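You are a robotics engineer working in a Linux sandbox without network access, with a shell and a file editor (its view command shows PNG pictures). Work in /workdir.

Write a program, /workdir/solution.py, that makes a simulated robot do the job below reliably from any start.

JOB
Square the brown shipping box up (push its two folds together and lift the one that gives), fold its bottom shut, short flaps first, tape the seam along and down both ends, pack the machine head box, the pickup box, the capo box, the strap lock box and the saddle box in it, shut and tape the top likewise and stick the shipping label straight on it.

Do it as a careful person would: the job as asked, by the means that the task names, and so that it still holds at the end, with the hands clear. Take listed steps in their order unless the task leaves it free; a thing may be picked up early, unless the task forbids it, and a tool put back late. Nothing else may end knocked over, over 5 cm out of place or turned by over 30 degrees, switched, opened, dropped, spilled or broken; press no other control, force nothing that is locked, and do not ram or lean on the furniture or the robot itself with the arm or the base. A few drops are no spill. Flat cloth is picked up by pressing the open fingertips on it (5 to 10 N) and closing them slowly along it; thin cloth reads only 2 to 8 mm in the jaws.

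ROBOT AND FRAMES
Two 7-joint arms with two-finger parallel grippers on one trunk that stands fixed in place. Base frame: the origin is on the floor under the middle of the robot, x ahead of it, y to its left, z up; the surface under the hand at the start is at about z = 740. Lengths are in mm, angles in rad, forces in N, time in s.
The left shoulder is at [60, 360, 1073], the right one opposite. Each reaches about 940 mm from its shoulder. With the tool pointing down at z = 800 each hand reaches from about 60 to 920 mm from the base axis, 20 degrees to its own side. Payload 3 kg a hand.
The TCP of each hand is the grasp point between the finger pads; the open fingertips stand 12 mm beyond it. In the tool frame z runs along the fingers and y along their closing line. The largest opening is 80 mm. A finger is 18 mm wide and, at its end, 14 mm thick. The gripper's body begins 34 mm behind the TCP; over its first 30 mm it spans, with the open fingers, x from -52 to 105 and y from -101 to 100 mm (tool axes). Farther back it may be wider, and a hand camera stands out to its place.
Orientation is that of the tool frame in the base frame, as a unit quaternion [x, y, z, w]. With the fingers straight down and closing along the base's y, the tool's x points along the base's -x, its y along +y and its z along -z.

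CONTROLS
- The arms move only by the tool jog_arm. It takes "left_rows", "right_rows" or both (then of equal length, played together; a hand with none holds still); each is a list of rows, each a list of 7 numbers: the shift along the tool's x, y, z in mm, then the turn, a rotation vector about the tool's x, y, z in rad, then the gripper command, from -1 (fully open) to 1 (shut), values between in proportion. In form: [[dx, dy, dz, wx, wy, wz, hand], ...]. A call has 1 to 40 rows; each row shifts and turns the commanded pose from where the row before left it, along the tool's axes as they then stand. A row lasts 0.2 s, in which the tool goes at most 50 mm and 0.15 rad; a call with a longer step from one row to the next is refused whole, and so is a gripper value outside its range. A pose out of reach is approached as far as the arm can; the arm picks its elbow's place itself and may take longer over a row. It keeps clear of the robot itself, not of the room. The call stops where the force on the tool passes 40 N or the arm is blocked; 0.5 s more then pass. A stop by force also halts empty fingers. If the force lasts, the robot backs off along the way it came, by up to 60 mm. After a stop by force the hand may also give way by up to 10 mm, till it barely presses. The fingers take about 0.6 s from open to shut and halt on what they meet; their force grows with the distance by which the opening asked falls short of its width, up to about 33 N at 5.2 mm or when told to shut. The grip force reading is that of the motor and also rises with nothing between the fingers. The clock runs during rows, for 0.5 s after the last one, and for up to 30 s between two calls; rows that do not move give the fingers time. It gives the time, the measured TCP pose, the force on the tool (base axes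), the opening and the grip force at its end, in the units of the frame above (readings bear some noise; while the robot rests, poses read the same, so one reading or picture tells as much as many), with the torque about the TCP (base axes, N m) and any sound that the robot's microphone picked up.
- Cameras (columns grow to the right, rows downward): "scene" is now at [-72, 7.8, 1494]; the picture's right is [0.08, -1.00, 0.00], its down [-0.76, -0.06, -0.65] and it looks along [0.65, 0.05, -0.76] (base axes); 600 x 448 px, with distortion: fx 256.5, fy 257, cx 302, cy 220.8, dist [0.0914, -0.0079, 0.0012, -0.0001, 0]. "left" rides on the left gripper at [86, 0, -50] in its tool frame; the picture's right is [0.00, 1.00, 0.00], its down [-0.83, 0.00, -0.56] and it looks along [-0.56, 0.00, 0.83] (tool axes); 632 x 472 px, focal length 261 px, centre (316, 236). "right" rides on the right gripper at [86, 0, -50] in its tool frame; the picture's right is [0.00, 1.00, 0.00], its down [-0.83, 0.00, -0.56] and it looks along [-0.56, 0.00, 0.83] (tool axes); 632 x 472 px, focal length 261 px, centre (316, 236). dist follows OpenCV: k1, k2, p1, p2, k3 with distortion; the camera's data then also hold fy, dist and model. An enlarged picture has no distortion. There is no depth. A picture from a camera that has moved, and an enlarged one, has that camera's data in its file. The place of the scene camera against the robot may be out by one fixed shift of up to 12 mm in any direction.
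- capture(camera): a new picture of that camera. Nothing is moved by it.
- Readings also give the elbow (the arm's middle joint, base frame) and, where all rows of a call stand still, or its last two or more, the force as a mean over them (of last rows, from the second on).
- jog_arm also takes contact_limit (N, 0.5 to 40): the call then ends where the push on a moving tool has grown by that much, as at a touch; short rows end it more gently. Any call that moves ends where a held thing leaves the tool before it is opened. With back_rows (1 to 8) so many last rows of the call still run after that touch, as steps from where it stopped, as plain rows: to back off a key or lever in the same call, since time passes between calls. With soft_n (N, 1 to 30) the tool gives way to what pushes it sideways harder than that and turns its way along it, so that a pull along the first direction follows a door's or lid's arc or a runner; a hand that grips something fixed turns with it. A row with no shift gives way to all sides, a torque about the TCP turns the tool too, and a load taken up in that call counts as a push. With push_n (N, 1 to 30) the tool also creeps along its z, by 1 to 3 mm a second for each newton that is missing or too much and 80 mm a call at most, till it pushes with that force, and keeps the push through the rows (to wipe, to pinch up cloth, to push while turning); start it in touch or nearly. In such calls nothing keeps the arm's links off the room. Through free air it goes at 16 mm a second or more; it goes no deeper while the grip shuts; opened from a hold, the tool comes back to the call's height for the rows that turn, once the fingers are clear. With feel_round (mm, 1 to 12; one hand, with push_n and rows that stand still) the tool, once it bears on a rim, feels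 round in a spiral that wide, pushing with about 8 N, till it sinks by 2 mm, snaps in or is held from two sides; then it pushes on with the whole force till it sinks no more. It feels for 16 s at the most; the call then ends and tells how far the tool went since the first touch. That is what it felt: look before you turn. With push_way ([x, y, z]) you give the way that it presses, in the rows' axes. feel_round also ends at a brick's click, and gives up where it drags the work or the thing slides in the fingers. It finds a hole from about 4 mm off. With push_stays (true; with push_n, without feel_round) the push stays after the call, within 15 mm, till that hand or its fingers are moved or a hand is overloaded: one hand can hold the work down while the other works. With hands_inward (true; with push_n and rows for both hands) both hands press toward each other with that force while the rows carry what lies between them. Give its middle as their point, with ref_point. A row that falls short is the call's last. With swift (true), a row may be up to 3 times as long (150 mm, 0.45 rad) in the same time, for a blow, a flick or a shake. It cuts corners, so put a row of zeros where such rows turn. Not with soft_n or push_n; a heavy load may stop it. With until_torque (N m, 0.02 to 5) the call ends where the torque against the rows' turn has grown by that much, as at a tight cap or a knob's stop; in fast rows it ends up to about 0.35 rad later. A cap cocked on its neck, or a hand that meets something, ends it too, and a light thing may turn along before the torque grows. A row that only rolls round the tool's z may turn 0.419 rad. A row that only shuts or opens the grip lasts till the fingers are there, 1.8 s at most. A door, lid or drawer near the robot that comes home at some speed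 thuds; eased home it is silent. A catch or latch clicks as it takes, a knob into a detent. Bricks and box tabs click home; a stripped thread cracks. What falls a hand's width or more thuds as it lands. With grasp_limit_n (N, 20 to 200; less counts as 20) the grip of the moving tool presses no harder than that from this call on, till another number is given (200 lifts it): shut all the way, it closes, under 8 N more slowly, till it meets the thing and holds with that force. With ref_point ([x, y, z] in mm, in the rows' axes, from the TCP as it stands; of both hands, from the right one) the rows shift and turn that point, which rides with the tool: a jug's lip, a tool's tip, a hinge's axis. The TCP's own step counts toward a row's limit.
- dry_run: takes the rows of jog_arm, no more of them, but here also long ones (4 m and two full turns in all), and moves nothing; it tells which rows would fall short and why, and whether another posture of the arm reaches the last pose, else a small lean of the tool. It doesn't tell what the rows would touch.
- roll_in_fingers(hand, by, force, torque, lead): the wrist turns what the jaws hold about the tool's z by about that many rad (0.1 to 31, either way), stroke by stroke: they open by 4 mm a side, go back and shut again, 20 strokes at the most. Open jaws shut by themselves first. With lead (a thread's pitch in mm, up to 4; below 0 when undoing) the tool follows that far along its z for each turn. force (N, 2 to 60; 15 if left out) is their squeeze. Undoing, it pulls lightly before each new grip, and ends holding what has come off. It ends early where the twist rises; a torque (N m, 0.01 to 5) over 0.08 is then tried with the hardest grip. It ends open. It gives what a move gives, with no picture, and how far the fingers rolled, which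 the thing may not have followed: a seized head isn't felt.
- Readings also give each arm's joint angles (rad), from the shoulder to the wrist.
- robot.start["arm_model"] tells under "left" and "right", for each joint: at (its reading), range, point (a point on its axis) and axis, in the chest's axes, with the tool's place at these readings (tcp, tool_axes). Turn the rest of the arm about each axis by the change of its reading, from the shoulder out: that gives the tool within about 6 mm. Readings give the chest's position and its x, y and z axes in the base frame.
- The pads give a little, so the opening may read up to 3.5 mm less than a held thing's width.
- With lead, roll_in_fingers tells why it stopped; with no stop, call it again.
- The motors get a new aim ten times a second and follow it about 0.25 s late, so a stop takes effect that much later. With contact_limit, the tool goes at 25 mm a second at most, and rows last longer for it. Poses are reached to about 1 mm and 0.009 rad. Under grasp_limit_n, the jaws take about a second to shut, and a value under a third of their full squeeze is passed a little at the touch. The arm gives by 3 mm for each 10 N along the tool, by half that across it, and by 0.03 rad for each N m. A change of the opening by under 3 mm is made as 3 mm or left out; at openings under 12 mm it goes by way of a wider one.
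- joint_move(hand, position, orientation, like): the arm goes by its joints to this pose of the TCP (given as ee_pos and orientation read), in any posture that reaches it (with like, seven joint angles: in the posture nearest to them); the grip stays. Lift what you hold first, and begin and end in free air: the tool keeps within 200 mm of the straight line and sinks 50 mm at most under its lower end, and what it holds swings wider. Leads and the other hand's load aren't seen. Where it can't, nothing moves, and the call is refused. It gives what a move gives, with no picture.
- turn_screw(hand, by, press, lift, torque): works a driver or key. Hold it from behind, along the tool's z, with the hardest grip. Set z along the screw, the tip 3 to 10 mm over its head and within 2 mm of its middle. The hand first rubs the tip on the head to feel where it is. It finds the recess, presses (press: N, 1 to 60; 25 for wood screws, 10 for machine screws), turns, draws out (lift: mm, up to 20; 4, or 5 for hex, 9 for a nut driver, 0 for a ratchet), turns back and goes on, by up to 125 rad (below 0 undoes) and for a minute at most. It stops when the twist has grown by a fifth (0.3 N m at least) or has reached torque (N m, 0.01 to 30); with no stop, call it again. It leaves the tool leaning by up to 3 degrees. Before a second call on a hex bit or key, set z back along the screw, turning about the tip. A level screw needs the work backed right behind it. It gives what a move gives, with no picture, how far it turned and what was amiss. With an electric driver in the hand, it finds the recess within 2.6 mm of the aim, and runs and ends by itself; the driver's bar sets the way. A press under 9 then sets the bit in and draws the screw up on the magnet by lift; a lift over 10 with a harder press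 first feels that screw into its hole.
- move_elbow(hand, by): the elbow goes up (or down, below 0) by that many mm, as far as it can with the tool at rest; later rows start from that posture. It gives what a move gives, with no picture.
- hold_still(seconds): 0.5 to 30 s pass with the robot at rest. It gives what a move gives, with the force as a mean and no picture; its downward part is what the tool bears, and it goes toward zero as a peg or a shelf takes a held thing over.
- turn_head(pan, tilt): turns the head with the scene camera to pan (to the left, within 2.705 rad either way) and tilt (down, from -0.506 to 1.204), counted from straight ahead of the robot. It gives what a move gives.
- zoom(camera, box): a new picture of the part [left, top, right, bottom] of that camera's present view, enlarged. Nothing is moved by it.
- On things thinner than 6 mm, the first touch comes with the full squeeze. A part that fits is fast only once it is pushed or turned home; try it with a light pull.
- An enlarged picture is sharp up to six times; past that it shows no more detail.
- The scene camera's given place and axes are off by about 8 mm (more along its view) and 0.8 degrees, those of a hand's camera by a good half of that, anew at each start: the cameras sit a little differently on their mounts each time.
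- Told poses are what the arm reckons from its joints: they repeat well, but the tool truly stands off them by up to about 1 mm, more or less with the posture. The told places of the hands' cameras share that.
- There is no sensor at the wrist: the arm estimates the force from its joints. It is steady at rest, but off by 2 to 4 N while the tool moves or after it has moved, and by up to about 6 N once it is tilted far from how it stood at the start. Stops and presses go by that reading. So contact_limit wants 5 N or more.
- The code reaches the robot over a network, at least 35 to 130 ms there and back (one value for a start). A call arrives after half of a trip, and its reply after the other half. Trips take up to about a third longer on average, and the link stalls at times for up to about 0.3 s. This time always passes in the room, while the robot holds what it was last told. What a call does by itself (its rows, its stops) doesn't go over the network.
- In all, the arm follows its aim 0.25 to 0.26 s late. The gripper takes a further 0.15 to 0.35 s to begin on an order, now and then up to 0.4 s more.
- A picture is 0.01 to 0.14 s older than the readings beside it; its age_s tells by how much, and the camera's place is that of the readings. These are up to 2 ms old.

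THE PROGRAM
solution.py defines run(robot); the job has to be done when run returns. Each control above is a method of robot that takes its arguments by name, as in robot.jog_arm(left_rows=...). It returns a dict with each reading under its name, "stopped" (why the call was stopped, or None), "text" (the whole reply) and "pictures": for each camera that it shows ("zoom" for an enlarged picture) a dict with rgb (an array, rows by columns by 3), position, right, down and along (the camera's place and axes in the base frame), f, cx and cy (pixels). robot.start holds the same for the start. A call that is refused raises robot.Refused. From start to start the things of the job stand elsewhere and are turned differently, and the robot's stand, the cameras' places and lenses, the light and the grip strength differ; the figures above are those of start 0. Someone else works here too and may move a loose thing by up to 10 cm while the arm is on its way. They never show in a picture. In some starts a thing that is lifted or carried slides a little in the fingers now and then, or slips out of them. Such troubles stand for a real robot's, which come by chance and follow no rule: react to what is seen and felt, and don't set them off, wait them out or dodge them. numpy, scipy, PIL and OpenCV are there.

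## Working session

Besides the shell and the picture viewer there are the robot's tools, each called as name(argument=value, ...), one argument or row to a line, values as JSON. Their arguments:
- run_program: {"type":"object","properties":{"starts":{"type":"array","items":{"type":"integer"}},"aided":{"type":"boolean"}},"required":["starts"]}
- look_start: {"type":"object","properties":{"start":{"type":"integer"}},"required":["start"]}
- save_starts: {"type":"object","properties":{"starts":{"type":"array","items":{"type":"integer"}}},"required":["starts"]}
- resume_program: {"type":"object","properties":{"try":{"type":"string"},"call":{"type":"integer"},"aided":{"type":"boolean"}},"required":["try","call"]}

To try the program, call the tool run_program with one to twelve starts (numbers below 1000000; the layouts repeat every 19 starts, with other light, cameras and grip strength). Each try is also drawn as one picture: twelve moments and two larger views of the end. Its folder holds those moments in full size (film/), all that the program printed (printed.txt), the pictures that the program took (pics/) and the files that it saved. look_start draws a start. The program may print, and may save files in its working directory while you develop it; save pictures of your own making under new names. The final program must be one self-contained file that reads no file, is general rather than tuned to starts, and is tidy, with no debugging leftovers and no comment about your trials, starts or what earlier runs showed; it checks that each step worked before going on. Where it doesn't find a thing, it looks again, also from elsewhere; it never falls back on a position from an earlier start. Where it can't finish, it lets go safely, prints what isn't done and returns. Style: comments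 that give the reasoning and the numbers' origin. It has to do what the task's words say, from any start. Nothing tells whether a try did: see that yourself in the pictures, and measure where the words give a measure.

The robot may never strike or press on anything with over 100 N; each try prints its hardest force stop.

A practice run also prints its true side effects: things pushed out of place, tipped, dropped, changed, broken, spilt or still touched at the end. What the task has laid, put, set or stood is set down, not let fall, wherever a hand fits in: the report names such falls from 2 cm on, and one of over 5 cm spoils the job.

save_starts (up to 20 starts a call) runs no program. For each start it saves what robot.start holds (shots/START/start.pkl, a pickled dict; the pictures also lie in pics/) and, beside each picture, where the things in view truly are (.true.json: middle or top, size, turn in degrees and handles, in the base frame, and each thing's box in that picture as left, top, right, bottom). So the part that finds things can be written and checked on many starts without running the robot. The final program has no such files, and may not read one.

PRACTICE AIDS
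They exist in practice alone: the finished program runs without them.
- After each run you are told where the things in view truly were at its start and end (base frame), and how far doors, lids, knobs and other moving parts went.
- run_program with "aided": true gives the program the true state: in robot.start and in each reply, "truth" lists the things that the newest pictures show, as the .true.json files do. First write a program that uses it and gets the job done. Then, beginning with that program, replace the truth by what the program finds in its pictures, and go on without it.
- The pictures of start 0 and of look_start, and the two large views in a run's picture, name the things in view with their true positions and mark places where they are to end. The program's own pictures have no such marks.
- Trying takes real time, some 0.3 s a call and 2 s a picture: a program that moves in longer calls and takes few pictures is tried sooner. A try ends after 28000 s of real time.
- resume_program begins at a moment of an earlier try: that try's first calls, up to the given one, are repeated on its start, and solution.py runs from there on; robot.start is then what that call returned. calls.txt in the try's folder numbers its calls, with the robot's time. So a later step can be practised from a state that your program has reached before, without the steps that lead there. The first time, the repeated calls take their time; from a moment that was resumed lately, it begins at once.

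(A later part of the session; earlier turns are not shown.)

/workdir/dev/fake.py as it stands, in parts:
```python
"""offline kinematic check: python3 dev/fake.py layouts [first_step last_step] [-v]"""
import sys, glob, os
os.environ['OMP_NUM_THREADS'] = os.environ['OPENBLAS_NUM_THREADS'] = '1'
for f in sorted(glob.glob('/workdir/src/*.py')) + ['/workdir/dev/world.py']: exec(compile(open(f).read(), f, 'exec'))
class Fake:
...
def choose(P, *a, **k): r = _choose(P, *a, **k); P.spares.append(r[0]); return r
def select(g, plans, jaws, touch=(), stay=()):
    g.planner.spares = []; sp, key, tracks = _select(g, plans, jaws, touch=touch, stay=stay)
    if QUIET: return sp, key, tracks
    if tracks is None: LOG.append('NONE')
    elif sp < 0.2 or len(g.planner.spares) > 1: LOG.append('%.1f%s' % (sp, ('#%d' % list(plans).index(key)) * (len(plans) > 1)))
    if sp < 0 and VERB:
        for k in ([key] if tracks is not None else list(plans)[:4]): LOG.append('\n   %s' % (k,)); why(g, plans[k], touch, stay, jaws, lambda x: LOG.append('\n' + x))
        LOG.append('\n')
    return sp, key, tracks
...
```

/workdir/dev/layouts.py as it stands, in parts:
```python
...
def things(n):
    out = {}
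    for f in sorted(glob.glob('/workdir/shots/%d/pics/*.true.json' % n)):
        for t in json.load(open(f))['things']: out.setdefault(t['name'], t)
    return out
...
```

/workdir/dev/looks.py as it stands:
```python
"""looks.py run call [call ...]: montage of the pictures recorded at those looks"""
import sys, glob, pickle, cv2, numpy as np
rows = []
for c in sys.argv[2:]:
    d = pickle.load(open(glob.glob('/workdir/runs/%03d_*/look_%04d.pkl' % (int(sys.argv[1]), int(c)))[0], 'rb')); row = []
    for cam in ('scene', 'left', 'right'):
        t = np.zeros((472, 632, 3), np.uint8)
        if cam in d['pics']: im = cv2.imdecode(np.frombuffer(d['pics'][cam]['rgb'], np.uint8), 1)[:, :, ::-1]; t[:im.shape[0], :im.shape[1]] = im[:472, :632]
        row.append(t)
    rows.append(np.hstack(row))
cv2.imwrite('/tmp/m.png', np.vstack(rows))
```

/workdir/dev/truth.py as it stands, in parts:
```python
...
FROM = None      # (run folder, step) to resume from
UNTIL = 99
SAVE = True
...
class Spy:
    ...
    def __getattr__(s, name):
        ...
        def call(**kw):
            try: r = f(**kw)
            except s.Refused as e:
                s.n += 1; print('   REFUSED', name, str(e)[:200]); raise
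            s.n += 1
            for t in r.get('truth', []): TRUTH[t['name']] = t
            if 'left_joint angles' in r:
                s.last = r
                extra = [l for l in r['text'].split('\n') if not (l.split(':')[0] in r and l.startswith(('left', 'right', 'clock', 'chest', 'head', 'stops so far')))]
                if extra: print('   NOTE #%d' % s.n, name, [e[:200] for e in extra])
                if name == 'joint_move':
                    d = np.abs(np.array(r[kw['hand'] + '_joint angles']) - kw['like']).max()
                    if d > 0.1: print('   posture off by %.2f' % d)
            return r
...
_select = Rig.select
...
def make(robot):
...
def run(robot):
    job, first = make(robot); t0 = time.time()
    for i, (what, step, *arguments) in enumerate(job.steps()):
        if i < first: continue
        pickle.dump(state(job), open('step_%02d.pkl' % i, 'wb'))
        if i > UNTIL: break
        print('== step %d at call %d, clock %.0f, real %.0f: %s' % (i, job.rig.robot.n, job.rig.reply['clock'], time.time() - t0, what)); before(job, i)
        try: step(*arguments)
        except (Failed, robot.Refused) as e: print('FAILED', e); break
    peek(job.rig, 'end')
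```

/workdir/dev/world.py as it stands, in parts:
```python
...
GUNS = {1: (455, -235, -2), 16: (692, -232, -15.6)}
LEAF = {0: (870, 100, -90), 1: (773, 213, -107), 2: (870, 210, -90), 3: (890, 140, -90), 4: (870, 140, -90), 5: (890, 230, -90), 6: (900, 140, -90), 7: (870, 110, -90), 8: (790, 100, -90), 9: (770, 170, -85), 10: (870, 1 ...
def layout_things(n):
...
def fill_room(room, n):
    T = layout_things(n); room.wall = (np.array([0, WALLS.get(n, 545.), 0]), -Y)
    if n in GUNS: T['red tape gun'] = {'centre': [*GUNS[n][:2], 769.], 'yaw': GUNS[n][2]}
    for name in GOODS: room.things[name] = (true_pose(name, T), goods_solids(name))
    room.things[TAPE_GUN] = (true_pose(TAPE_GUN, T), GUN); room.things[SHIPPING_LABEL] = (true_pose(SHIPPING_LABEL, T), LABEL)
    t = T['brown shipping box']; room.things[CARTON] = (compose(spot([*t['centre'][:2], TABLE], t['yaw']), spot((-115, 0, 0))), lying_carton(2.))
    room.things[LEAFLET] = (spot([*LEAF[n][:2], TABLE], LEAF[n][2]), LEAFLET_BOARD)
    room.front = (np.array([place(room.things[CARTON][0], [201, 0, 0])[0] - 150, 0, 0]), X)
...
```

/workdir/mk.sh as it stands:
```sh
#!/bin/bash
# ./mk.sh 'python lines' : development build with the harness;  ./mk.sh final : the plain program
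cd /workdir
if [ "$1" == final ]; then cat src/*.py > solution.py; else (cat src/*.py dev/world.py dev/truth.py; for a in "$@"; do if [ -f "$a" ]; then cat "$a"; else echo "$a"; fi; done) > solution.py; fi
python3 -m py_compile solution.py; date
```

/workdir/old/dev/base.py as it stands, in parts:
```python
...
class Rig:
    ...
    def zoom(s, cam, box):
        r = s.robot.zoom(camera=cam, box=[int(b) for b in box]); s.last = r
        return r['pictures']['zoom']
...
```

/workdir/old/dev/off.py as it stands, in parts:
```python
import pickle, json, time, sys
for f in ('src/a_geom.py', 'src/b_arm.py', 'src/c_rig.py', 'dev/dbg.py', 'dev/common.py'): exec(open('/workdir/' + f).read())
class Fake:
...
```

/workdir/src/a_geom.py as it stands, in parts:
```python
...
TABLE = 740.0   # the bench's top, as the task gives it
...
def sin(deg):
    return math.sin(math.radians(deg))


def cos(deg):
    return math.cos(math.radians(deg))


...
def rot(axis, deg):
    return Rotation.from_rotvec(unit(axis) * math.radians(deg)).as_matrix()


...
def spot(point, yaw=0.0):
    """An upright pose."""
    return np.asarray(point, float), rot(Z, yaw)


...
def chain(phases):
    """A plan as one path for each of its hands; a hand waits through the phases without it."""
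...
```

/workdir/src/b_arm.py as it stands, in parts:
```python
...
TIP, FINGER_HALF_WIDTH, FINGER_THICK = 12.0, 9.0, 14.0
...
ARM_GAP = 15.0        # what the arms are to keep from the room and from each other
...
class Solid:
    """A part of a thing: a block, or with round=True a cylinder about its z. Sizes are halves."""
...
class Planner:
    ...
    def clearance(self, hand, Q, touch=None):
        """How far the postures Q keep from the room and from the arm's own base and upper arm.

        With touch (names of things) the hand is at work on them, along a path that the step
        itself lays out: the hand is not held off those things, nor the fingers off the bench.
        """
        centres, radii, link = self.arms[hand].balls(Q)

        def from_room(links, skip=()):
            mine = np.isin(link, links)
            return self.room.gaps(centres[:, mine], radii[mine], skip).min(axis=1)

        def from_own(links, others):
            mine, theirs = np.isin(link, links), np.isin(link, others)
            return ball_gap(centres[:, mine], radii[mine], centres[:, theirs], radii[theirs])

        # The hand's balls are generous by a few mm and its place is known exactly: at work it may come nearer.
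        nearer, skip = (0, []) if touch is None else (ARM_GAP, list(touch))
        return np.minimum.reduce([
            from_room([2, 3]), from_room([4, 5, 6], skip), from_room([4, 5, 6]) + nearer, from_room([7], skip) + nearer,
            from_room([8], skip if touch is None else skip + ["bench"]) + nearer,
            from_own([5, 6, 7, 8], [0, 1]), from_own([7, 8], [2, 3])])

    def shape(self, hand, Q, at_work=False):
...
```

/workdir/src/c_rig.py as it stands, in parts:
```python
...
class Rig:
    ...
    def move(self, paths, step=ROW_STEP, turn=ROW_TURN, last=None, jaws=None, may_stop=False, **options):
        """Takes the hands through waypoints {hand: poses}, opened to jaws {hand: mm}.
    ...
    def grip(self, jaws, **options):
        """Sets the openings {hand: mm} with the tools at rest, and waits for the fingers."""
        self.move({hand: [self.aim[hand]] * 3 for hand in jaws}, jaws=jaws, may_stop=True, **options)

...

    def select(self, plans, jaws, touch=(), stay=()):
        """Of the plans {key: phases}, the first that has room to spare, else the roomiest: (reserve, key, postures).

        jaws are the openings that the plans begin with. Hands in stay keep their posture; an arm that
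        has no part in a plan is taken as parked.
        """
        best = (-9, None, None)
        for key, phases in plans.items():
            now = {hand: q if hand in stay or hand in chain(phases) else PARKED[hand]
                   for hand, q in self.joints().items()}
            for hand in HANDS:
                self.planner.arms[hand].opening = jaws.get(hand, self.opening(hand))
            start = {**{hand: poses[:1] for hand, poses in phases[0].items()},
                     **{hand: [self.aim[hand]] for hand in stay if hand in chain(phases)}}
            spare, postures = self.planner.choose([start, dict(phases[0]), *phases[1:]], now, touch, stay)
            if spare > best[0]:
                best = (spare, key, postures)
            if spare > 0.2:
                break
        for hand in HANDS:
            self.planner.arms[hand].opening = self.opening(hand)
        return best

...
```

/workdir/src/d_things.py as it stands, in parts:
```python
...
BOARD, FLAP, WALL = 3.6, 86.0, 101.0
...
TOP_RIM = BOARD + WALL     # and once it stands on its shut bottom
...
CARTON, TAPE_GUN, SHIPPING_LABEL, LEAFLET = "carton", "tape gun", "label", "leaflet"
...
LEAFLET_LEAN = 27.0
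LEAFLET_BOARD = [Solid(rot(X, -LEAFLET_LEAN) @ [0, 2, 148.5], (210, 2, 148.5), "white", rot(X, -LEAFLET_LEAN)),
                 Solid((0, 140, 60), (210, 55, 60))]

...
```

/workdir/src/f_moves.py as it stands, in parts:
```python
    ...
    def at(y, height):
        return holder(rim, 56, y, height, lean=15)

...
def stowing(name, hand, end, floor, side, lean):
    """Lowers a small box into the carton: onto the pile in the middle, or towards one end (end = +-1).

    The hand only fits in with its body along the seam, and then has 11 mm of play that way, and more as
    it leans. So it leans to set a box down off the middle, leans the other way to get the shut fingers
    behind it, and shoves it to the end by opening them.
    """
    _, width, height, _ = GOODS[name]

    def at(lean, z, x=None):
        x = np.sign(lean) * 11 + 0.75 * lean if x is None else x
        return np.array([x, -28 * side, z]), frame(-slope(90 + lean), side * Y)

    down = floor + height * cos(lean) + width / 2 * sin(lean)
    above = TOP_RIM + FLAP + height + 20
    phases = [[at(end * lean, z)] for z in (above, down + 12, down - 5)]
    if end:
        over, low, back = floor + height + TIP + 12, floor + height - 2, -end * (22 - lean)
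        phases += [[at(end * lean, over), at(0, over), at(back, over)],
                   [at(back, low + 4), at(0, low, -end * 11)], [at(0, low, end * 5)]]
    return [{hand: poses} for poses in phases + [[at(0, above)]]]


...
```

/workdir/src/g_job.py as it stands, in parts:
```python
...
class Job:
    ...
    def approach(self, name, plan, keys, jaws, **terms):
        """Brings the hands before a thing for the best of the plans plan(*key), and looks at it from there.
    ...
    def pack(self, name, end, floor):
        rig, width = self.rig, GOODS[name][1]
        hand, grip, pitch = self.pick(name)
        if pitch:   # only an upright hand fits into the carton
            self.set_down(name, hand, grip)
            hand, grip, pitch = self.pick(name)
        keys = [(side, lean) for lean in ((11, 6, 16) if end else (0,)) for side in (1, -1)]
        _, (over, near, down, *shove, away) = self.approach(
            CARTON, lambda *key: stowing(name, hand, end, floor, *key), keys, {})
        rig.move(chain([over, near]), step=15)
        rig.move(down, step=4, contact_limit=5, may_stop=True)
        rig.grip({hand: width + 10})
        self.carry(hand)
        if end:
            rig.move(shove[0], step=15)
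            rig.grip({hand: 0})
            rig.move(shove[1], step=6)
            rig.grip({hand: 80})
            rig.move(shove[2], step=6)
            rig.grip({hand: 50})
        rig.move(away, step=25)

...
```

```bash
cd /workdir && python3 - <<'E'
import re
def sub(f,a,b):
    s=open(f).read(); assert s.count(a)==1,(f,a,s.count(a)); open(f,'w').write(s.replace(a,b))
sub('src/b_arm.py','''        # The hand's balls are generous by a few mm and its place is known exactly: at work it may come nearer.
        nearer, skip = (0, []) if touch is None else (ARM_GAP, list(touch))
        return np.minimum.reduce([
            from_room([2, 3]), from_room([4, 5, 6], skip), from_room([4, 5, 6]) + nearer, from_room([7], skip) + nearer,
            from_room([8], skip if touch is None else skip + ["bench"]) + nearer,
            from_own([5, 6, 7, 8], [0, 1]), from_own([7, 8], [2, 3])])
''','''        gaps = [from_own([5, 6, 7, 8], [0, 1]), from_own([7, 8], [2, 3])]
        if touch is None:
            return np.minimum.reduce(gaps + [from_room(range(2, 9))])
        # At work the places of hand and wrist are known exactly, and the hand's balls are generous by a few mm.
        near = np.minimum.reduce([from_room([4, 5, 6]) - 5, from_room([7], touch), from_room([8], [*touch, "bench"])])
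        return np.minimum.reduce(gaps + [from_room([2, 3]), from_room([4, 5, 6], touch), ARM_GAP + 2 * near])
''')
sub('src/f_moves.py','''        x = np.sign(lean) * 11 + 0.75 * lean if x is None else x
''','''        x = np.sign(lean) * (11 if end else -6) + 0.75 * lean if x is None else x
''')
sub('src/f_moves.py','''    down = floor + height * cos(lean) + width / 2 * sin(lean)
    above = TOP_RIM + FLAP + height + 20
    phases = [[at(end * lean, z)] for z in (above, down + 12, down - 5)]
    if end:
        over, low, back = floor + height + TIP + 12, floor + height - 2, -end * (22 - lean)
        phases += [[at(end * lean, over), at(0, over), at(back, over)],
                   [at(back, low + 4), at(0, low, -end * 11)], [at(0, low, end * 5)]]
    return [{hand: poses} for poses in phases + [[at(0, above)]]]
''','''    down = floor + height * cos(lean) + width / 2 * abs(sin(lean))
    above = TOP_RIM + FLAP + height + 20
    phases = [[at(lean, z)] for z in (above, down + 12, down)]
    if end:
        over, low, back = floor + height + TIP + 12, floor + height + 3, lean - end * 22
        phases += [[at(lean, over), at(0, over), at(back, over)],
                   [at(back, low + 2), at(0, low, -end * 11)], [at(0, low, end * 5)]]
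    return [{hand: poses} for poses in phases + [[at(0 if end else lean, above)]]]
''')
sub('src/g_job.py','''        keys = [(side, lean) for lean in ((11, 6, 16) if end else (0,)) for side in (1, -1)]
''','''        leans = [end * lean for lean in (11, 6, 16)] if end else (0, 8, -8)
        keys = [(side, lean) for lean in leans for side in (1, -1)]
''')
sub('src/c_rig.py','if spare > 0.2:\n                break','if spare > ample:\n                break')
sub('src/c_rig.py','def select(self, plans, jaws, touch=(), stay=()):','def select(self, plans, jaws, touch=(), stay=(), ample=0.3):')
sub('src/d_things.py','''LEAFLET_BOARD = [Solid(rot(X, -LEAFLET_LEAN) @ [0, 2, 148.5], (210, 2, 148.5), "white", rot(X, -LEAFLET_LEAN)),
                 Solid((0, 140, 60), (210, 55, 60))]''','''LEAFLET_BOARD = [Solid(rot(X, -LEAFLET_LEAN) @ [0, 2, 148.5], (210, 2, 148.5), "white", rot(X, -LEAFLET_LEAN)),
                 Solid(rot(X, -LEAFLET_LEAN) @ [0, 20, 148.5], (218, 28, 156), None, rot(X, -LEAFLET_LEAN))]''')
sub('dev/world.py','1: (773, 213, -107)','1: (773, 213, -107)')
sub('dev/world.py','6: (900, 140, -90)','6: (873, 130, -90)')
sub('dev/fake.py','def select(g, plans, jaws, touch=(), stay=()):\n    g.planner.spares = []; sp, key, tracks = _select(g, plans, jaws, touch=touch, stay=stay)','def select(g, plans, jaws, touch=(), stay=(), **kw):\n    g.planner.spares = []; sp, key, tracks = _select(g, plans, jaws, touch=touch, stay=stay, **kw)')
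E
grep -n leaflet -i runs/069_start6/printed.txt | head; python3 dev/fake.py 6 -v; python3 dev/looks.py 69 307
```

```text
L6 [3 W(535,65,-42)n5:0.3] [5 0.5#1] [6 0.3#2] [7 W(535,65,-47)n1:0.3] [8 0.6#4] [9 -0.2#3 
   (-1, 6) 
     l res 2.5 (j2 0.49 ph4) clear 13 ph2 [carton 4 link4] q0 [-1.3 -1.   1.6  2.   1.1  1.3  0.6] 
     mutual 191 ph4 links 3 1 at [ 228.  -11. 1130.] 
] [10 -0.2#4 
   (1, -8) 
     l res 2.9 (j2 0.92 ph2) clear 12 ph2 [carton 9 link4] q0 [-0.5  0.4  1.2  2.  -0.5  1.1 -1.5] 
     mutual 378 ph3 links 4 1 at [ 428.   61. 1139.] 
] [12 NONE 
   ('left', 1, 0, 0) 
     left first pose unreachable [821.  36. 875.] 
     mutual 189 ph0 links 2 2 at [  30.   49. 1185.] 
   ('left', -1, 0, 0) 
     left first pose unreachable [821.  36. 875.] 
     mutual 189 ph0 links 2 2 at [  30.   49. 1185.] 
   ('right', 1, 0, 0) 
     right first pose unreachable [821.  36. 875.] 
     mutual 408 ph0 links 2 2 at [-189.  330. 1290.] 
   ('right', -1, 0, 0) 
     right first pose unreachable [821.  36. 875.] 
     mutual 408 ph0 links 2 2 at [-189.  330. 1290.] 
 FAILED no posture of the arms serves for the move] clock 432 cpu 64
```

View /tmp/m.png

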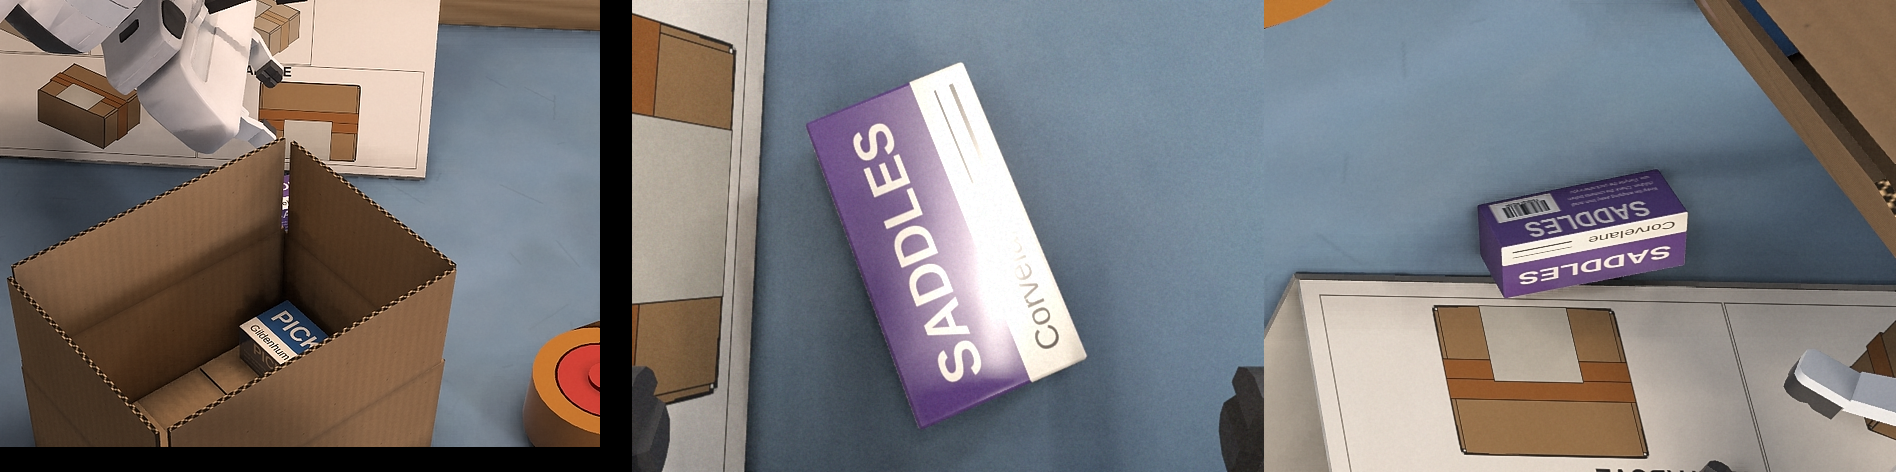

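```bash
cd /workdir && sed -i 's/^UNTIL = 99/UNTIL = 99; SKIP = ()/; s/        if i < first: continue/        if i < first or i in SKIP: continue/' dev/truth.py && cat > /tmp/t.py <<'E'
def before(job, i):
    job.things[LEAFLET] = (spot([873, 130, TABLE], -90), LEAFLET_BOARD); PEEK[0] = i == 13
E
./mk.sh 'aid()' 'FROM=(69,12)' 'SKIP={12}' /tmp/t.py
```

```text
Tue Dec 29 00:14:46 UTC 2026
```

resume_program(
  try="runs/069_start6",
  call=299,
  aided=true,
)

```text
start 6: the program ran to its end; ended at 733 s after 138 calls; force stops 1, the hardest at 40 N; side effects: none; picture: runs/070_start6/film.png
truly, at the start (base frame, mm): brown shipping box middle [535.0, 171.0, 742.0], turned -90.0 degrees; machine head box middle [726.0, 376.0, 759.0], turned -90.0 degrees; brown shipping box inside top [490.0, 171.0, 829.0], turned -90.0 degrees; pickup box middle [411.0, 440.0, 758.0], turned -83.0 degrees; capo box middle [594.0, 447.0, 754.0], turned -87.0 degrees; strap lock box middle [798.0, 248.0, 755.0], turned -62.0 degrees; saddle box middle [821.0, 36.0, 752.0], turned -68.0 degrees; shipping label middle [680.0, -380.0, 815.0], turned -90.0 degrees; brown shipping box back wall middle [535.0, -1.0, 752.0], turned to 178.0 degrees (shut 90.0, open 0.0); red tape gun middle [548.0, -216.0, 769.0], turned 2.0 degrees; brown shipping box back bottom flap middle [441.0, -1.0, 752.0], turned to 0.0 degrees (shut 90.0, open 0.0); brown shipping box back top flap middle [629.0, -1.0, 752.0], turned to 0.0 degrees (shut 90.0, open 0.0); brown shipping box left bottom flap middle [445.0, 200.0, 749.0], turned to 0.0 degrees (shut 90.0, open 0.0); brown shipping box front bottom flap middle [441.0, 171.0, 742.0], turned to 0.0 degrees (shut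 90.0, open 0.0); brown shipping box left wall middle [535.0, 200.0, 749.0], turned to 2.0 degrees (shut 90.0, open 0.0); brown shipping box front top flap middle [629.0, 171.0, 742.0], turned to 0.0 degrees (shut 90.0, open 0.0)
truly, at the end (base frame, mm): brown shipping box middle [471.0, 4.0, 792.0], turned 132.0 degrees; machine head box middle [462.0, 118.0, 766.0], turned 43.0 degrees; brown shipping box inside top [535.0, 63.0, 748.0], turned 132.0 degrees; pickup box middle [610.0, 18.0, 765.0], turned -138.0 degrees; capo box middle [517.0, 43.0, 757.0], turned 43.0 degrees; strap lock box middle [516.0, 44.0, 786.0], turned 42.0 degrees; saddle box middle [821.0, 36.0, 752.0], turned -68.0 degrees; shipping label middle [533.0, 68.0, 845.0], turned -138.0 degrees; brown shipping box right top flap middle [486.0, 118.0, 839.0], turned to 89.9 degrees (shut 90.0, open 0.0); brown shipping box back top flap middle [568.0, 93.0, 843.0], turned to 90.1 degrees (shut 90.0, open 0.0); brown shipping box front top flap middle [503.0, 34.0, 843.0], turned to 90.0 degrees (shut 90.0, open 0.0); brown shipping box left top flap middle [584.0, 9.0, 839.0], turned to 89.9 degrees (shut 90.0, open 0.0); brown shipping box right wall middle [457.0, 150.0, 792.0], turned to 89.7 degrees (shut 90.0, open 0.0); brown shipping box back wall middle [600.0, 123.0, 792.0], turned to 90.3 degrees (shut 90.0, open 0.0); brown shipping box right bottom flap middle [486.0, 118.0, 745.0], turned to 89.7 degrees (shut 90.0, open 0.0); brown shipping box back bottom flap middle [568.0, 93.0, 742.0], turned to 90.0 degrees (shut 90.0, open 0.0)
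truly, parts that move: brown shipping box back wall turns from 90 (shut) to 0 (open) degrees: 178 at the start, 90.2 to 178 on the way, 90.3 at the end; brown shipping box back bottom flap turns from 90 (shut) to 0 (open) degrees: 0 at the start, 0 to 90.1 on the way, 90 at the end; brown shipping box back top flap turns from 90 (shut) to 0 (open) degrees: 0 at the start, 0 to 90.3 on the way, 90.1 at the end; brown shipping box left bottom flap turns from 90 (shut) to 0 (open) degrees: 0 at the start, 0 to 89.8 on the way, 89.7 at the end; brown shipping box front bottom flap turns from 90 (shut) to 0 (open) degrees: 0 at the start, 0 to 90.1 on the way, 90 at the end; brown shipping box left wall turns from 90 (shut) to 0 (open) degrees: 2 at the start, 2 to 89.8 on the way, 89.7 at the end; brown shipping box front top flap turns from 90 (shut) to 0 (open) degrees: 0 at the start, -0.3 to 90 on the way, 90 at the end; brown shipping box left top flap turns from 90 (shut) to 0 (open) degrees: -0.2 at the start, -0.2 to 90 on the way, 89.9 at the end
4, jaws={"right": r F[-2.5  0.5  1.3] d[-1.3 -0.2  0.5] w20.5
   NOTE #418 jog_arm ['hardest press of base, trunk or arm so far: 45 N', 'stopped in row 1 (right hand): the force on the tool passed its limit at 40 N (the readings are from after the stop); the commanded pose is now the measured one']
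   695 #418 grip({"right": 0})                 r F[ 0.4 -0.5 -1.3] d[0. 0. 0.] w13.5
   NOTE #419 jog_arm ['hardest press of base, trunk or arm so far: 45 N']
   702 #419 move(peel, step=5)                 r F[ 1.8 -0.6 -0.9] d[ 0.3 -0.6 -2.4] w0.3
   plan (0, 1) 1.5
   NOTE #420 joint_move ['hardest press of base, trunk or arm so far: 45 N']
   NOTE #421 joint_move ['hardest press of base, trunk or arm so far: 45 N']
   look #424 carton moved [0.5 0.7] 0.0 BOX [471.0, 4.0, 792.0] y132.0 t90 btf:90.2 fbf:90 ftf:90 ltf:90 lw:89.7 rtf:90 rw:89.7
   NOTE #425 jog_arm ['hardest press of base, trunk or arm so far: 45 N']
   711 #425 move(chain([over, near]), step=15) r F[ 0.4  0.3 -1.8] d[ 0.2 -0.5  0.1] w0.3
   NOTE #426 jog_arm ['hardest press of base, trunk or arm so far: 45 N']
   716 #426 move(laid, step=4, turn=0.05)      r F[ 2.5 -0.8 -0.3] d[ 0.5 -0.6 -0.2] w0.3
   NOTE #427 jog_arm ['hardest press of base, trunk or arm so far: 45 N']
   718 #427 grip({"right": 20})                r F[0.8 0.2 0. ] d[ 0.2 -0.2 -0.3] w20.5
   NOTE #428 jog_arm ['hardest press of base, trunk or arm so far: 45 N']
   722 #428 move(away, step=6)                 r F[ 0.2 -0.3 -0.8] d[-0.4 -0.2 -0.5] w20.5
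   plan (1,) 1.5
   NOTE #429 joint_move ['hardest press of base, trunk or arm so far: 45 N']
   NOTE #430 jog_arm ['hardest press of base, trunk or arm so far: 45 N']
   726 #430 key = self.ready({key: within(befo r F[ 0.3 -0.1  0.7] d[0.2 0.2 0.1] w40.3
   look #433 carton moved [0. 0.] 0.0 BOX [471.0, 4.0, 792.0] y132.0 t90 btf:90.2 fbf:90 ftf:90 lbf:89.7 ltf:89.9 lw:89.7 rtf:89.9
   NOTE #434 jog_arm ['hardest press of base, trunk or arm so far: 45 N']
   727 #434 move(chain([over, near]))          r F[ 0.9 -1.3  1.5] d[-0.1 -0.8 -0.3] w40.3
   NOTE #435 jog_arm ['hardest press of base, trunk or arm so far: 45 N']
   732 #435 move(dabs, step=12)                r F[ 0.7 -1.6  0. ] d[-0.2 -0.3 -0.2] w40.3
   NOTE #436 jog_arm ['hardest press of base, trunk or arm so far: 45 N']
   733 #436 move(away)                         r F[ 0.3  0.1 -1.5] d[-0.3  0.6 -0.2] w40.3
      peek #437 end BOX [471.0, 4.0, 792.0] y132.0 t90 bbf:90 btf:90.1 ftf:90 ltf:89.9 rbf:89.7 rtf:89.9 rw:89.7
```

```bash
cd /workdir && sed -i "s/'stops so far')/'stops so far', 'hardest press')/" dev/truth.py; grep -v "hardest press of base, trunk or arm so far: 45 N'\]" runs/070_start6/printed.txt | cut -c1-210 | head -90
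```

```text
resumed at clock 500.2 saved 500.2
== step 13 at call 299, clock 500, real 0: fold its top shut
   plan (-1,) 0.5
   515 #304 key = self.ready({key: within(befo l F[0.  1.1 1.1] d[-0.1 -0.4 -0.1] w48.8 | r F[ 0.1 -1.   2.1] d[ 0.6 -0.1  0.2] w0.0
   look #307 carton moved [0. 0.] 0.0 BOX [471.0, 6.0, 792.0] y132.0 t90 lbf:89.8 lw:89.8 rw:89.8
   517 #308 move(chain([over, down]), step=25) l F[-0.6  1.   0.5] d[-0.5 -0.3 -0.6] w48.8 | r F[ 1.  -1.3  1.7] d[-0.6 -0.1 -0.2] w0.0
      peek #309  BOX [471.0, 6.0, 792.0] y132.0 t90 lbf:89.8 lw:89.8 rbf:89.8 rw:89.8
   519 #310 if not take({"left": BOARD}):      l F[-0.5  1.2  0.4] d[-0.4 -0.3 -0.5] w3.3
   522 #311 move(bend, step=8, turn=0.06)      l F[-1.3  0.7  1.4] d[-0.1  0.1 -1.1] w3.3
      peek #312  BOX [472.0, 5.0, 792.0] y132.0 t90 lw:89.8 rbf:89.8 rtf:24.8 rw:89.8
   527 #313 move(push, step=8)                 r F[ 1.5 -0.3  8.8] d[0.4 0.3 2.6] w0.0
      peek #314  BOX [471.0, 6.0, 792.0] y132.0 t90 lbf:89.8 ltf:80.9 lw:89.8 rtf:25.1 rw:89.8
   529 #315 grip({"left": 80})                 l F[-0.9  1.3  0.2] d[ 0.4  0.1 -1.3] w79.9 | r F[ 1.3 -0.2  8.3] d[0.2 0.3 2.3] w0.0
   534 #316 move(hook, step=10)                l F[-0.7  1.7  5.7] d[ 1.  -1.1  1.4] w79.9
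      peek #317  BOX [471.0, 6.0, 792.0] y132.0 t90 bbf:90 lbf:89.7 ltf:88.3 lw:89.8 rtf:88.4
   536 #318 move(across, step=25, jaws={"right r F[0.5 0.1 2. ] d[-1.   0.3  0.4] w39.9
      peek #319  BOX [471.0, 6.0, 792.0] y132.0 t90 bbf:90 fbf:90 ltf:88.8 lw:89.8 rtf:89
   537 #320 move(inward, step=15)              r F[ 0.  -1.2  1.8] d[-0.5 -0.2 -0.1] w39.9
      peek #321  BOX [471.0, 6.0, 792.0] y132.0 t90 bbf:90 fbf:90 ltf:88.8 lw:89.8 rtf:89
   539 #322 if not take({"right": BOARD}):     r F[ 0.7 -0.3  1.9] d[-0.1  0.3  0.1] w3.3
   545 #323 move(roll, step=10, turn=0.06)     l F[-0.2  0.4  5.1] d[ 0.8 -0.8  0.6] w79.9 | r F[0.7 1.5 4.4] d[-0.7 -0.2 -0.5] w3.6
      peek #324  BOX [471.0, 6.0, 792.0] y132.0 t90 bbf:90 fbf:90 ftf:55.6 ltf:88.9 lw:89.8 rtf:89.1
   546 #325 move(lift, step=25)                l F[-0.9  1.8  0.5] d[ 0.4 -1.3  0.2] w79.9
      peek #326  BOX [471.0, 6.0, 792.0] y132.0 t90 fbf:90 ftf:56.2 lbf:89.7 ltf:87.9 lw:89.8 rtf:87.6
   plan 0 1.1
   551 #328 move(down, step=20)                l F[0.6 0.  0.5] d[0.5 0.  0.4] w79.9
      peek #329  BOX [471.0, 6.0, 793.0] y132.0 t90 fbf:90 ftf:56.5 lbf:89.7 ltf:87.9 lw:89.8 rtf:87.7
   555 #330 move(hook, step=8)                 l F[-1.3  0.   8.6] d[ 0.3 -0.5  3.7] w79.9
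      peek #331  BOX [470.0, 4.0, 793.0] y132.0 t90 btf:54.4 fbf:90 ftf:56.8 lbf:89.7 ltf:87.9 lw:89.8 rtf:87.8
   557 #332 grip({"right": 12})                l F[-1.2  0.1  8.1] d[ 0.2 -0.6  3.6] w79.9 | r F[0.4 0.3 2.1] d[-1.2 -0.1 -0.2] w12.5
   558 #333 move(leave, step=15)               l F[-1.6  0.1  8.3] d[ 0.2 -0.6  3.6] w79.9 | r F[-0.5  0.1  2.1] d[-0.9 -0.6 -0.5] w12.5
      peek #334  BOX [470.0, 4.0, 792.0] y132.0 t90 bbf:90 btf:54.5 ftf:56.4 lbf:89.7 ltf:87.9 lw:89.8 rtf:87.8
   560 #335 move(flat, step=10, last=GENTLY)   l F[ 0.3 -0.3 12.9] d[ 1.  -1.4  5.8] w78.9
      peek #336  BOX [470.0, 4.0, 792.0] y132.0 t90 bbf:90 btf:85.9 ftf:86.1 lbf:89.7 ltf:89.5 lw:89.8 rtf:89.5
   562 #337 move(away, step=20)                l F[ 0.5  1.  -0.5] d[-0.1 -0.7 -0.3] w79.9
      peek #338  BOX [470.0, 4.0, 792.0] y132.0 t90 btf:40.4 ftf:40.6 lbf:89.7 ltf:86.7 lw:89.8 rtf:86.7
== step 14 at call 338, clock 562, real 103: tape its top
   plan () 1.5
   578 #347 key = self.ready({key: within(befo r F[ 0.8 -1.6 -0.6] d[-0.1 -0.2  0.5] w50.5
   look #350 tape gun moved [ 2.  -0.1] 0.0 
   579 #351 move(chain([over, near]))          r F[-0.8 -0.1 -0.1] d[-0.7  0.   0.2] w50.5
   581 #352 move(down, contact_limit=12)       r F[-0.9 -0.7  3.1] d[-1.   0.2  0.7] w50.5
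   583 #353 if not take({"right": HANDLE_WIDTH r F[-0.5  1.   2.9] d[-0.6 -0.1  0.9] w22.1
   585 #354 move(lift, step=20)                r F[ 0.4 -0.4 -4.9] d[-0.1 -0.5  0.1] w22.1
   plan (0, 40) 0.5
   REFUSED joint_move it found no way there; nothing moved
   REFUSED joint_move it found no way there; nothing moved
   posture off by 0.10
   look #364 carton moved [ 0.8 -2.1] 0.0 BOX [470.0, 4.0, 792.0] y132.0 t90 btf:40.4 ftf:40.6 ltf:86.7 rbf:89.7 rtf:86.7 rw:89.8
   held tape gun centre off [-0.6  0.  -0.1] [array([-234.6,   33.1,   -2.3])]
   601 #368 move(chain([over, down]), step=12, l F[-1.4 -1.1 13.5] d[0.3 0.2 5.4] w78.9 | r F[ 0.4 -0.3 -4. ] d[ 0.5 -0.4  0.3] w22.1
   603 #369 go(1, 10)                          l F[-1.3 -0.4 13.4] d[0.3 0.2 5.4] w78.9 | r F[-0.1 -1.2 -4.5] d[-0.3 -0.3  0.4] w22.1
   604 #370 feel(-X, 4.5, 6 + WALL_GIVE)       l F[-1.4 -1.2 13.4] d[0.3 0.2 5.4] w78.9 | r F[ 0.7 -2.5 -4.9] d[ 0.5 -0.7  0.5] w22.1
   605 #371 feel(-X, 4.5, 6 + WALL_GIVE)       l F[-1.7 -0.8 13.7] d[0.3 0.2 5.4] w78.9 | r F[ 0.5 -2.2 -4.6] d[-0.2 -0.6  0.7] w22.1
   606 #372 feel(-X, 4.5, 6 + WALL_GIVE)       l F[-1.2 -1.2 13.5] d[0.3 0.2 5.4] w78.9 | r F[ 0.7 -2.  -4.9] d[ 0.3 -1.1  0.8] w22.1
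   607 #373 feel(-X, 4.5, 6 + WALL_GIVE)       l F[-1.3 -1.2 13.4] d[0.3 0.2 5.4] w78.9 | r F[ 0.4 -1.1 -4.4] d[ 0.3 -0.3 -0.1] w22.1
   608 #374 feel(-X, 4.5, 6 + WALL_GIVE)       l F[-1.1 -1.2 13.3] d[0.3 0.2 5.4] w78.9 | r F[ 1.9 -2.4 -4.6] d[ 0.6 -1.   0.4] w22.1
   609 #375 feel(-X, 4.5, 6 + WALL_GIVE)       l F[-1.9 -1.1 13.7] d[0.3 0.2 5.4] w78.9 | r F[ 1.6 -2.7 -2.9] d[ 1.  -1.7  0.2] w22.1
   610 #376 feel(-X, 4.5, 6 + WALL_GIVE)       l F[-1.6 -1.  13.6] d[0.3 0.2 5.4] w78.9 | r F[ 2.7 -3.3 -3.2] d[ 1.5 -2.7  0.7] w22.1
   611 #377 feel(-X, 4.5, 6 + WALL_GIVE)       l F[-1.5 -0.9 13.6] d[0.3 0.2 5.4] w78.9 | r F[ 3.9 -3.8 -3.3] d[ 1.9 -2.6  0.7] w22.1
   612 #378 feel(-X, 4.5, 6 + WALL_GIVE)       l F[-1.4 -1.1 13.4] d[0.3 0.2 5.4] w78.9 | r F[ 4.2 -4.1 -4. ] d[ 2.4 -3.   0.4] w22.1
   613 #379 feel(-X, 4.5, 6 + WALL_GIVE)       l F[-1.8 -0.8 13.6] d[0.3 0.2 5.4] w78.9 | r F[ 4.8 -4.8 -4.2] d[ 2.4 -3.1  1. ] w22.1
   622 #381 go(2, 5)                           l F[-1.1 -1.3 13. ] d[0.3 0.2 5.4] w78.9 | r F[ 0.7  0.  -4.5] d[-0.7 -1.2 -0.3] w22.1
   623 #382 feel(-Z, 10, 4 + TOP_GIVE)         l F[-1.4 -1.  13.6] d[0.3 0.2 5.4] w78.9 | r F[ 0.7 -1.  -4.2] d[-0.7 -0.1 -0. ] w22.1
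   624 #383 feel(-Z, 10, 4 + TOP_GIVE)         l F[-1.2 -1.2 13.5] d[0.3 0.2 5.4] w78.9 | r F[ 1.  -1.2 -4.6] d[-0.4 -1.3  0.6] w22.1
   625 #384 feel(-Z, 10, 4 + TOP_GIVE)         l F[-1.  -0.9 12.9] d[0.3 0.2 5.4] w78.9 | r F[ 0.6 -1.9  1.6] d[-0.7 -1.3  1.6] w22.1
   626 #385 feel(-Z, 10, 4 + TOP_GIVE)         l F[-0.6 -0.9 12.8] d[0.4 0.2 5.3] w78.9 | r F[ 1.1 -1.4  4.6] d[-1.  -1.6  2.8] w22.1
   627 #386 feel(-Z, 10, 4 + TOP_GIVE)         l F[-0.7 -0.9 12.9] d[0.4 0.2 5.3] w78.9 | r F[ 2.1 -2.2  7.8] d[-0.7 -0.8  4.3] w22.1
   629 #387 go(3, 6)                           l F[-0.5 -1.2 12.8] d[0.4 0.2 5.3] w78.9 | r F[ 1.6 -2.7  8.5] d[ 0.  -1.7  4.3] w22.1
   631 #388 move({"left": over["left"]}, step= l F[-0.2  0.3  0.2] d[-0.2 -0.1  0.4] w79.9 | r F[ 2.1 -1.8  8.6] d[ 0.1 -1.3  4.3] w22.1
   plan (0, 40) 0.4
   639 #392 move(down, step=15, last=GENTLY)   l F[-4.2  4.1 12.9] d[-0.4 -0.7  5.5] w79.9 | r F[ 1.6 -1.   7. ] d[-0.5 -1.1  4.2] w22.1
   645 #393 go(4, 10)                          l F[-4.3  4.1 12.5] d[-0.4 -0.7  5.5] w79.9 | r F[ 1.  -0.8  1.5] d[-0.6 -0.9  2.2] w22.1
   652 #394 go(5, 5)                           l F[-3.8  3.3 12.7] d[-0.2 -0.8  5.6] w79.9 | r F[-2.1  2.5 -5.2] d[-2.7 -0.1  0.2] w22.1
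   655 #395 go(6, 5)                           l F[-2.7  0.8 12.7] d[ 0.6 -1.2  5.5] w79.9 | r F[-3.9  4.1 -5.1] d[-3.4  0.1  1.6] w22.8
   660 #396 go(7, 4)                           l F[-3.1  1.6 13.1] d[ 0.6 -1.2  5.5] w79.9 | r F[ 1.5 -0.7 -5.6] d[-0.7 -1.8  0.7] w22.4
   662 #397 go(8, 8)                           l F[-2.8  1.  12.8] d[ 0.6 -1.2  5.5] w79.9 | r F[ 1.3 -1.  -6. ] d[ 0.  -2.7  0.4] w22.4
   663 #398 move(over)                         l F[0.  2.3 0.5] d[ 0.1 -0.2  0.9] w79.9 | r F[ 0.9 -1.1 -6. ] d[-0.2 -1.8  0.5] w22.4
   plan 0 1.5
   676 #404 move(near, step=25)                r F[ 1.3 -0.9 -4.6] d[-0.2  0.  -0.5] w22.1
   678 #405 move(down, step=8)                 r F[ 1.8 -1.2 -1.6] d[-0.7 -0.1  1. ] w22.1
   680 #406 grip({"right": 50})                r F[ 2.2 -1.1  2.1] d[-0.8  0.2  1. ] w50.2
   681 #407 move(lift)                         r F[ 1.1 -0.7 -1.6] d[-0.3 -0.6 -0.2] w50.2
== step 15 at call 407, clock 681, real 312: stick the label on
   plan (1,) 1.5
   690 #412 key = self.ready({key: within(befo r F[ 0.7 -0.5 -0.2] d[ 0.  -0.2  0. ] w40.3
   look #415 label moved [0. 0.] 0.0 
   693 #416 move(chain([over, under]), step=20 r F[ 0.3 -1.4 -0.9] d[-0.8 -0.5 -0.4] w40.3
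   694 #417 move(pinch, step=4, jaws={"right": r F[-2.5  0.5  1.3] d[-1.3 -0.2  0.5] w20.5
   NOTE #418 jog_arm ['hardest press of base, trunk or arm so far: 45 N', 'stopped in row 1 (right hand): the force on the tool passed its limit at 40 N (the readings are from after the stop); the commanded pos
```

View /workdir/runs/070_start6/film.png

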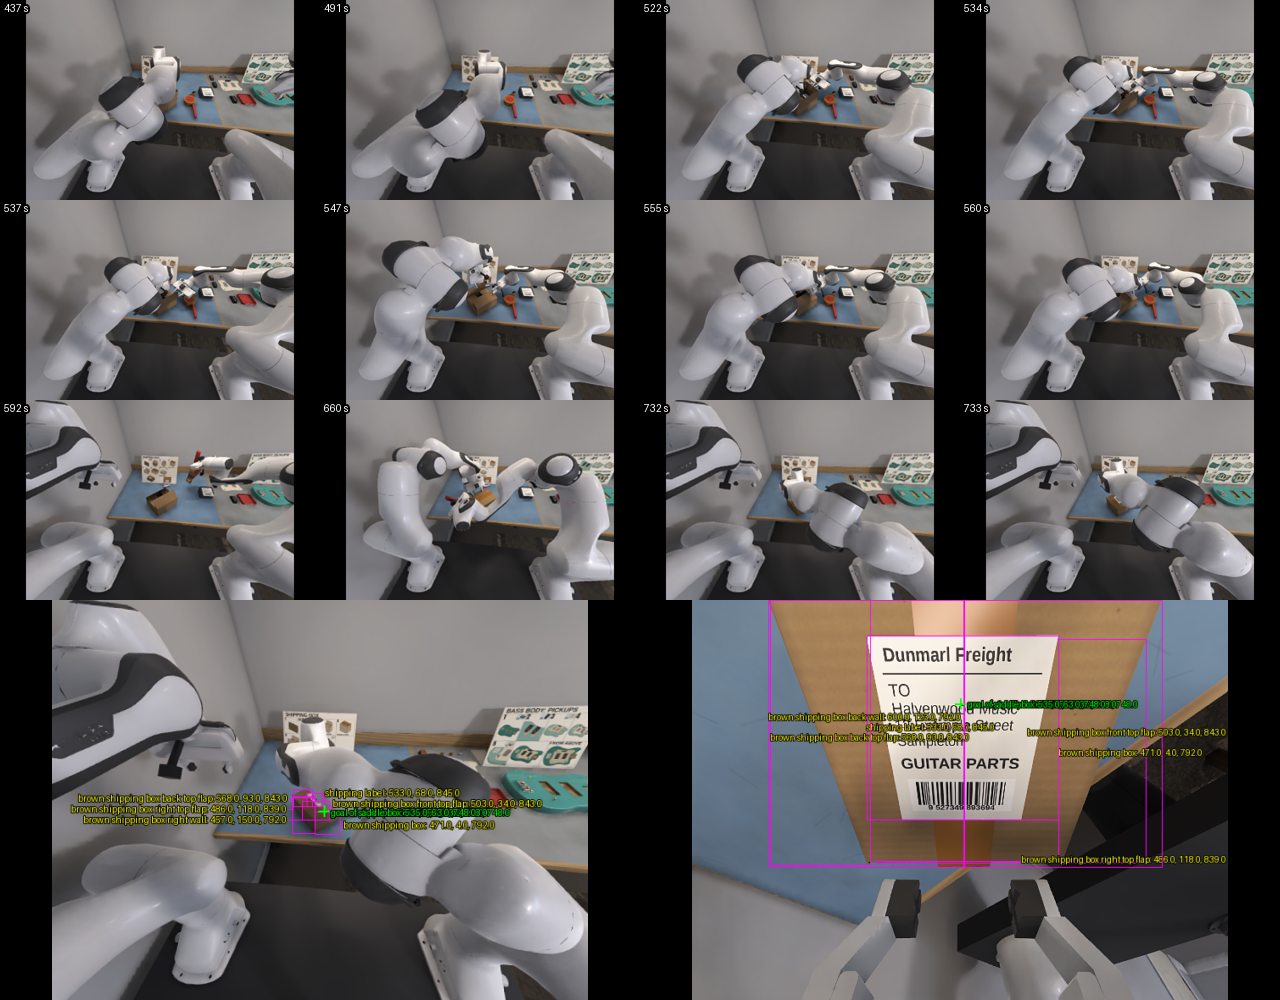

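```bash
cd /workdir && grep -n "heard" runs/070_start6/printed.txt | cut -c1-150; cat > /tmp/t.py <<'E'
def run(robot):
    job, _ = make(robot); rig = job.rig; fill_room(rig.room, LAYOUT); SAVE = False
    _, (over, under, pinch, peel) = job.approach(SHIPPING_LABEL, peeling, [(1,), (-1,)], {"right": 40})
    def shot(): rig.robot.zoom(camera='right', box=[166, 230, 466, 460])
    rig.move(chain([over, under]), step=20); shot()
    rig.move(pinch, step=4, jaws={"right": 20}); shot()
    if LAYOUT == 6:
        for w in (16, 12, 8, 4, 0): rig.grip({"right": w}); shot()
    elif LAYOUT == 3: rig.grip({"right": 0}, grasp_limit_n=20); shot()
    else: rig.grip({"right": 0}); shot()
    rig.move(peel, step=5); shot()
E
./mk.sh 'aid()' 'SAVE=False' /tmp/t.py
```

```text
109:   NOTE #376 jog_arm ['heard: rip', 'hardest press of base, trunk or arm so far: 45 N']
117:   NOTE #380 jog_arm ['heard: snap, rip, rip, rip', 'hardest press of base, trunk or arm so far: 45 N']
130:   NOTE #387 jog_arm ['heard: rip, rip', 'hardest press of base, trunk or arm so far: 45 N']
140:   NOTE #393 jog_arm ['heard: rip, rip, rip, rip', 'hardest press of base, trunk or arm so far: 45 N']
142:   NOTE #394 jog_arm ['heard: rip', 'hardest press of base, trunk or arm so far: 45 N']
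144:   NOTE #395 jog_arm ['heard: rip, snap, rip', 'hardest press of base, trunk or arm so far: 45 N']
155:   NOTE #401 joint_move ['heard: snap', 'hardest press of base, trunk or arm so far: 45 N']
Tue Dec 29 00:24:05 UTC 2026
```

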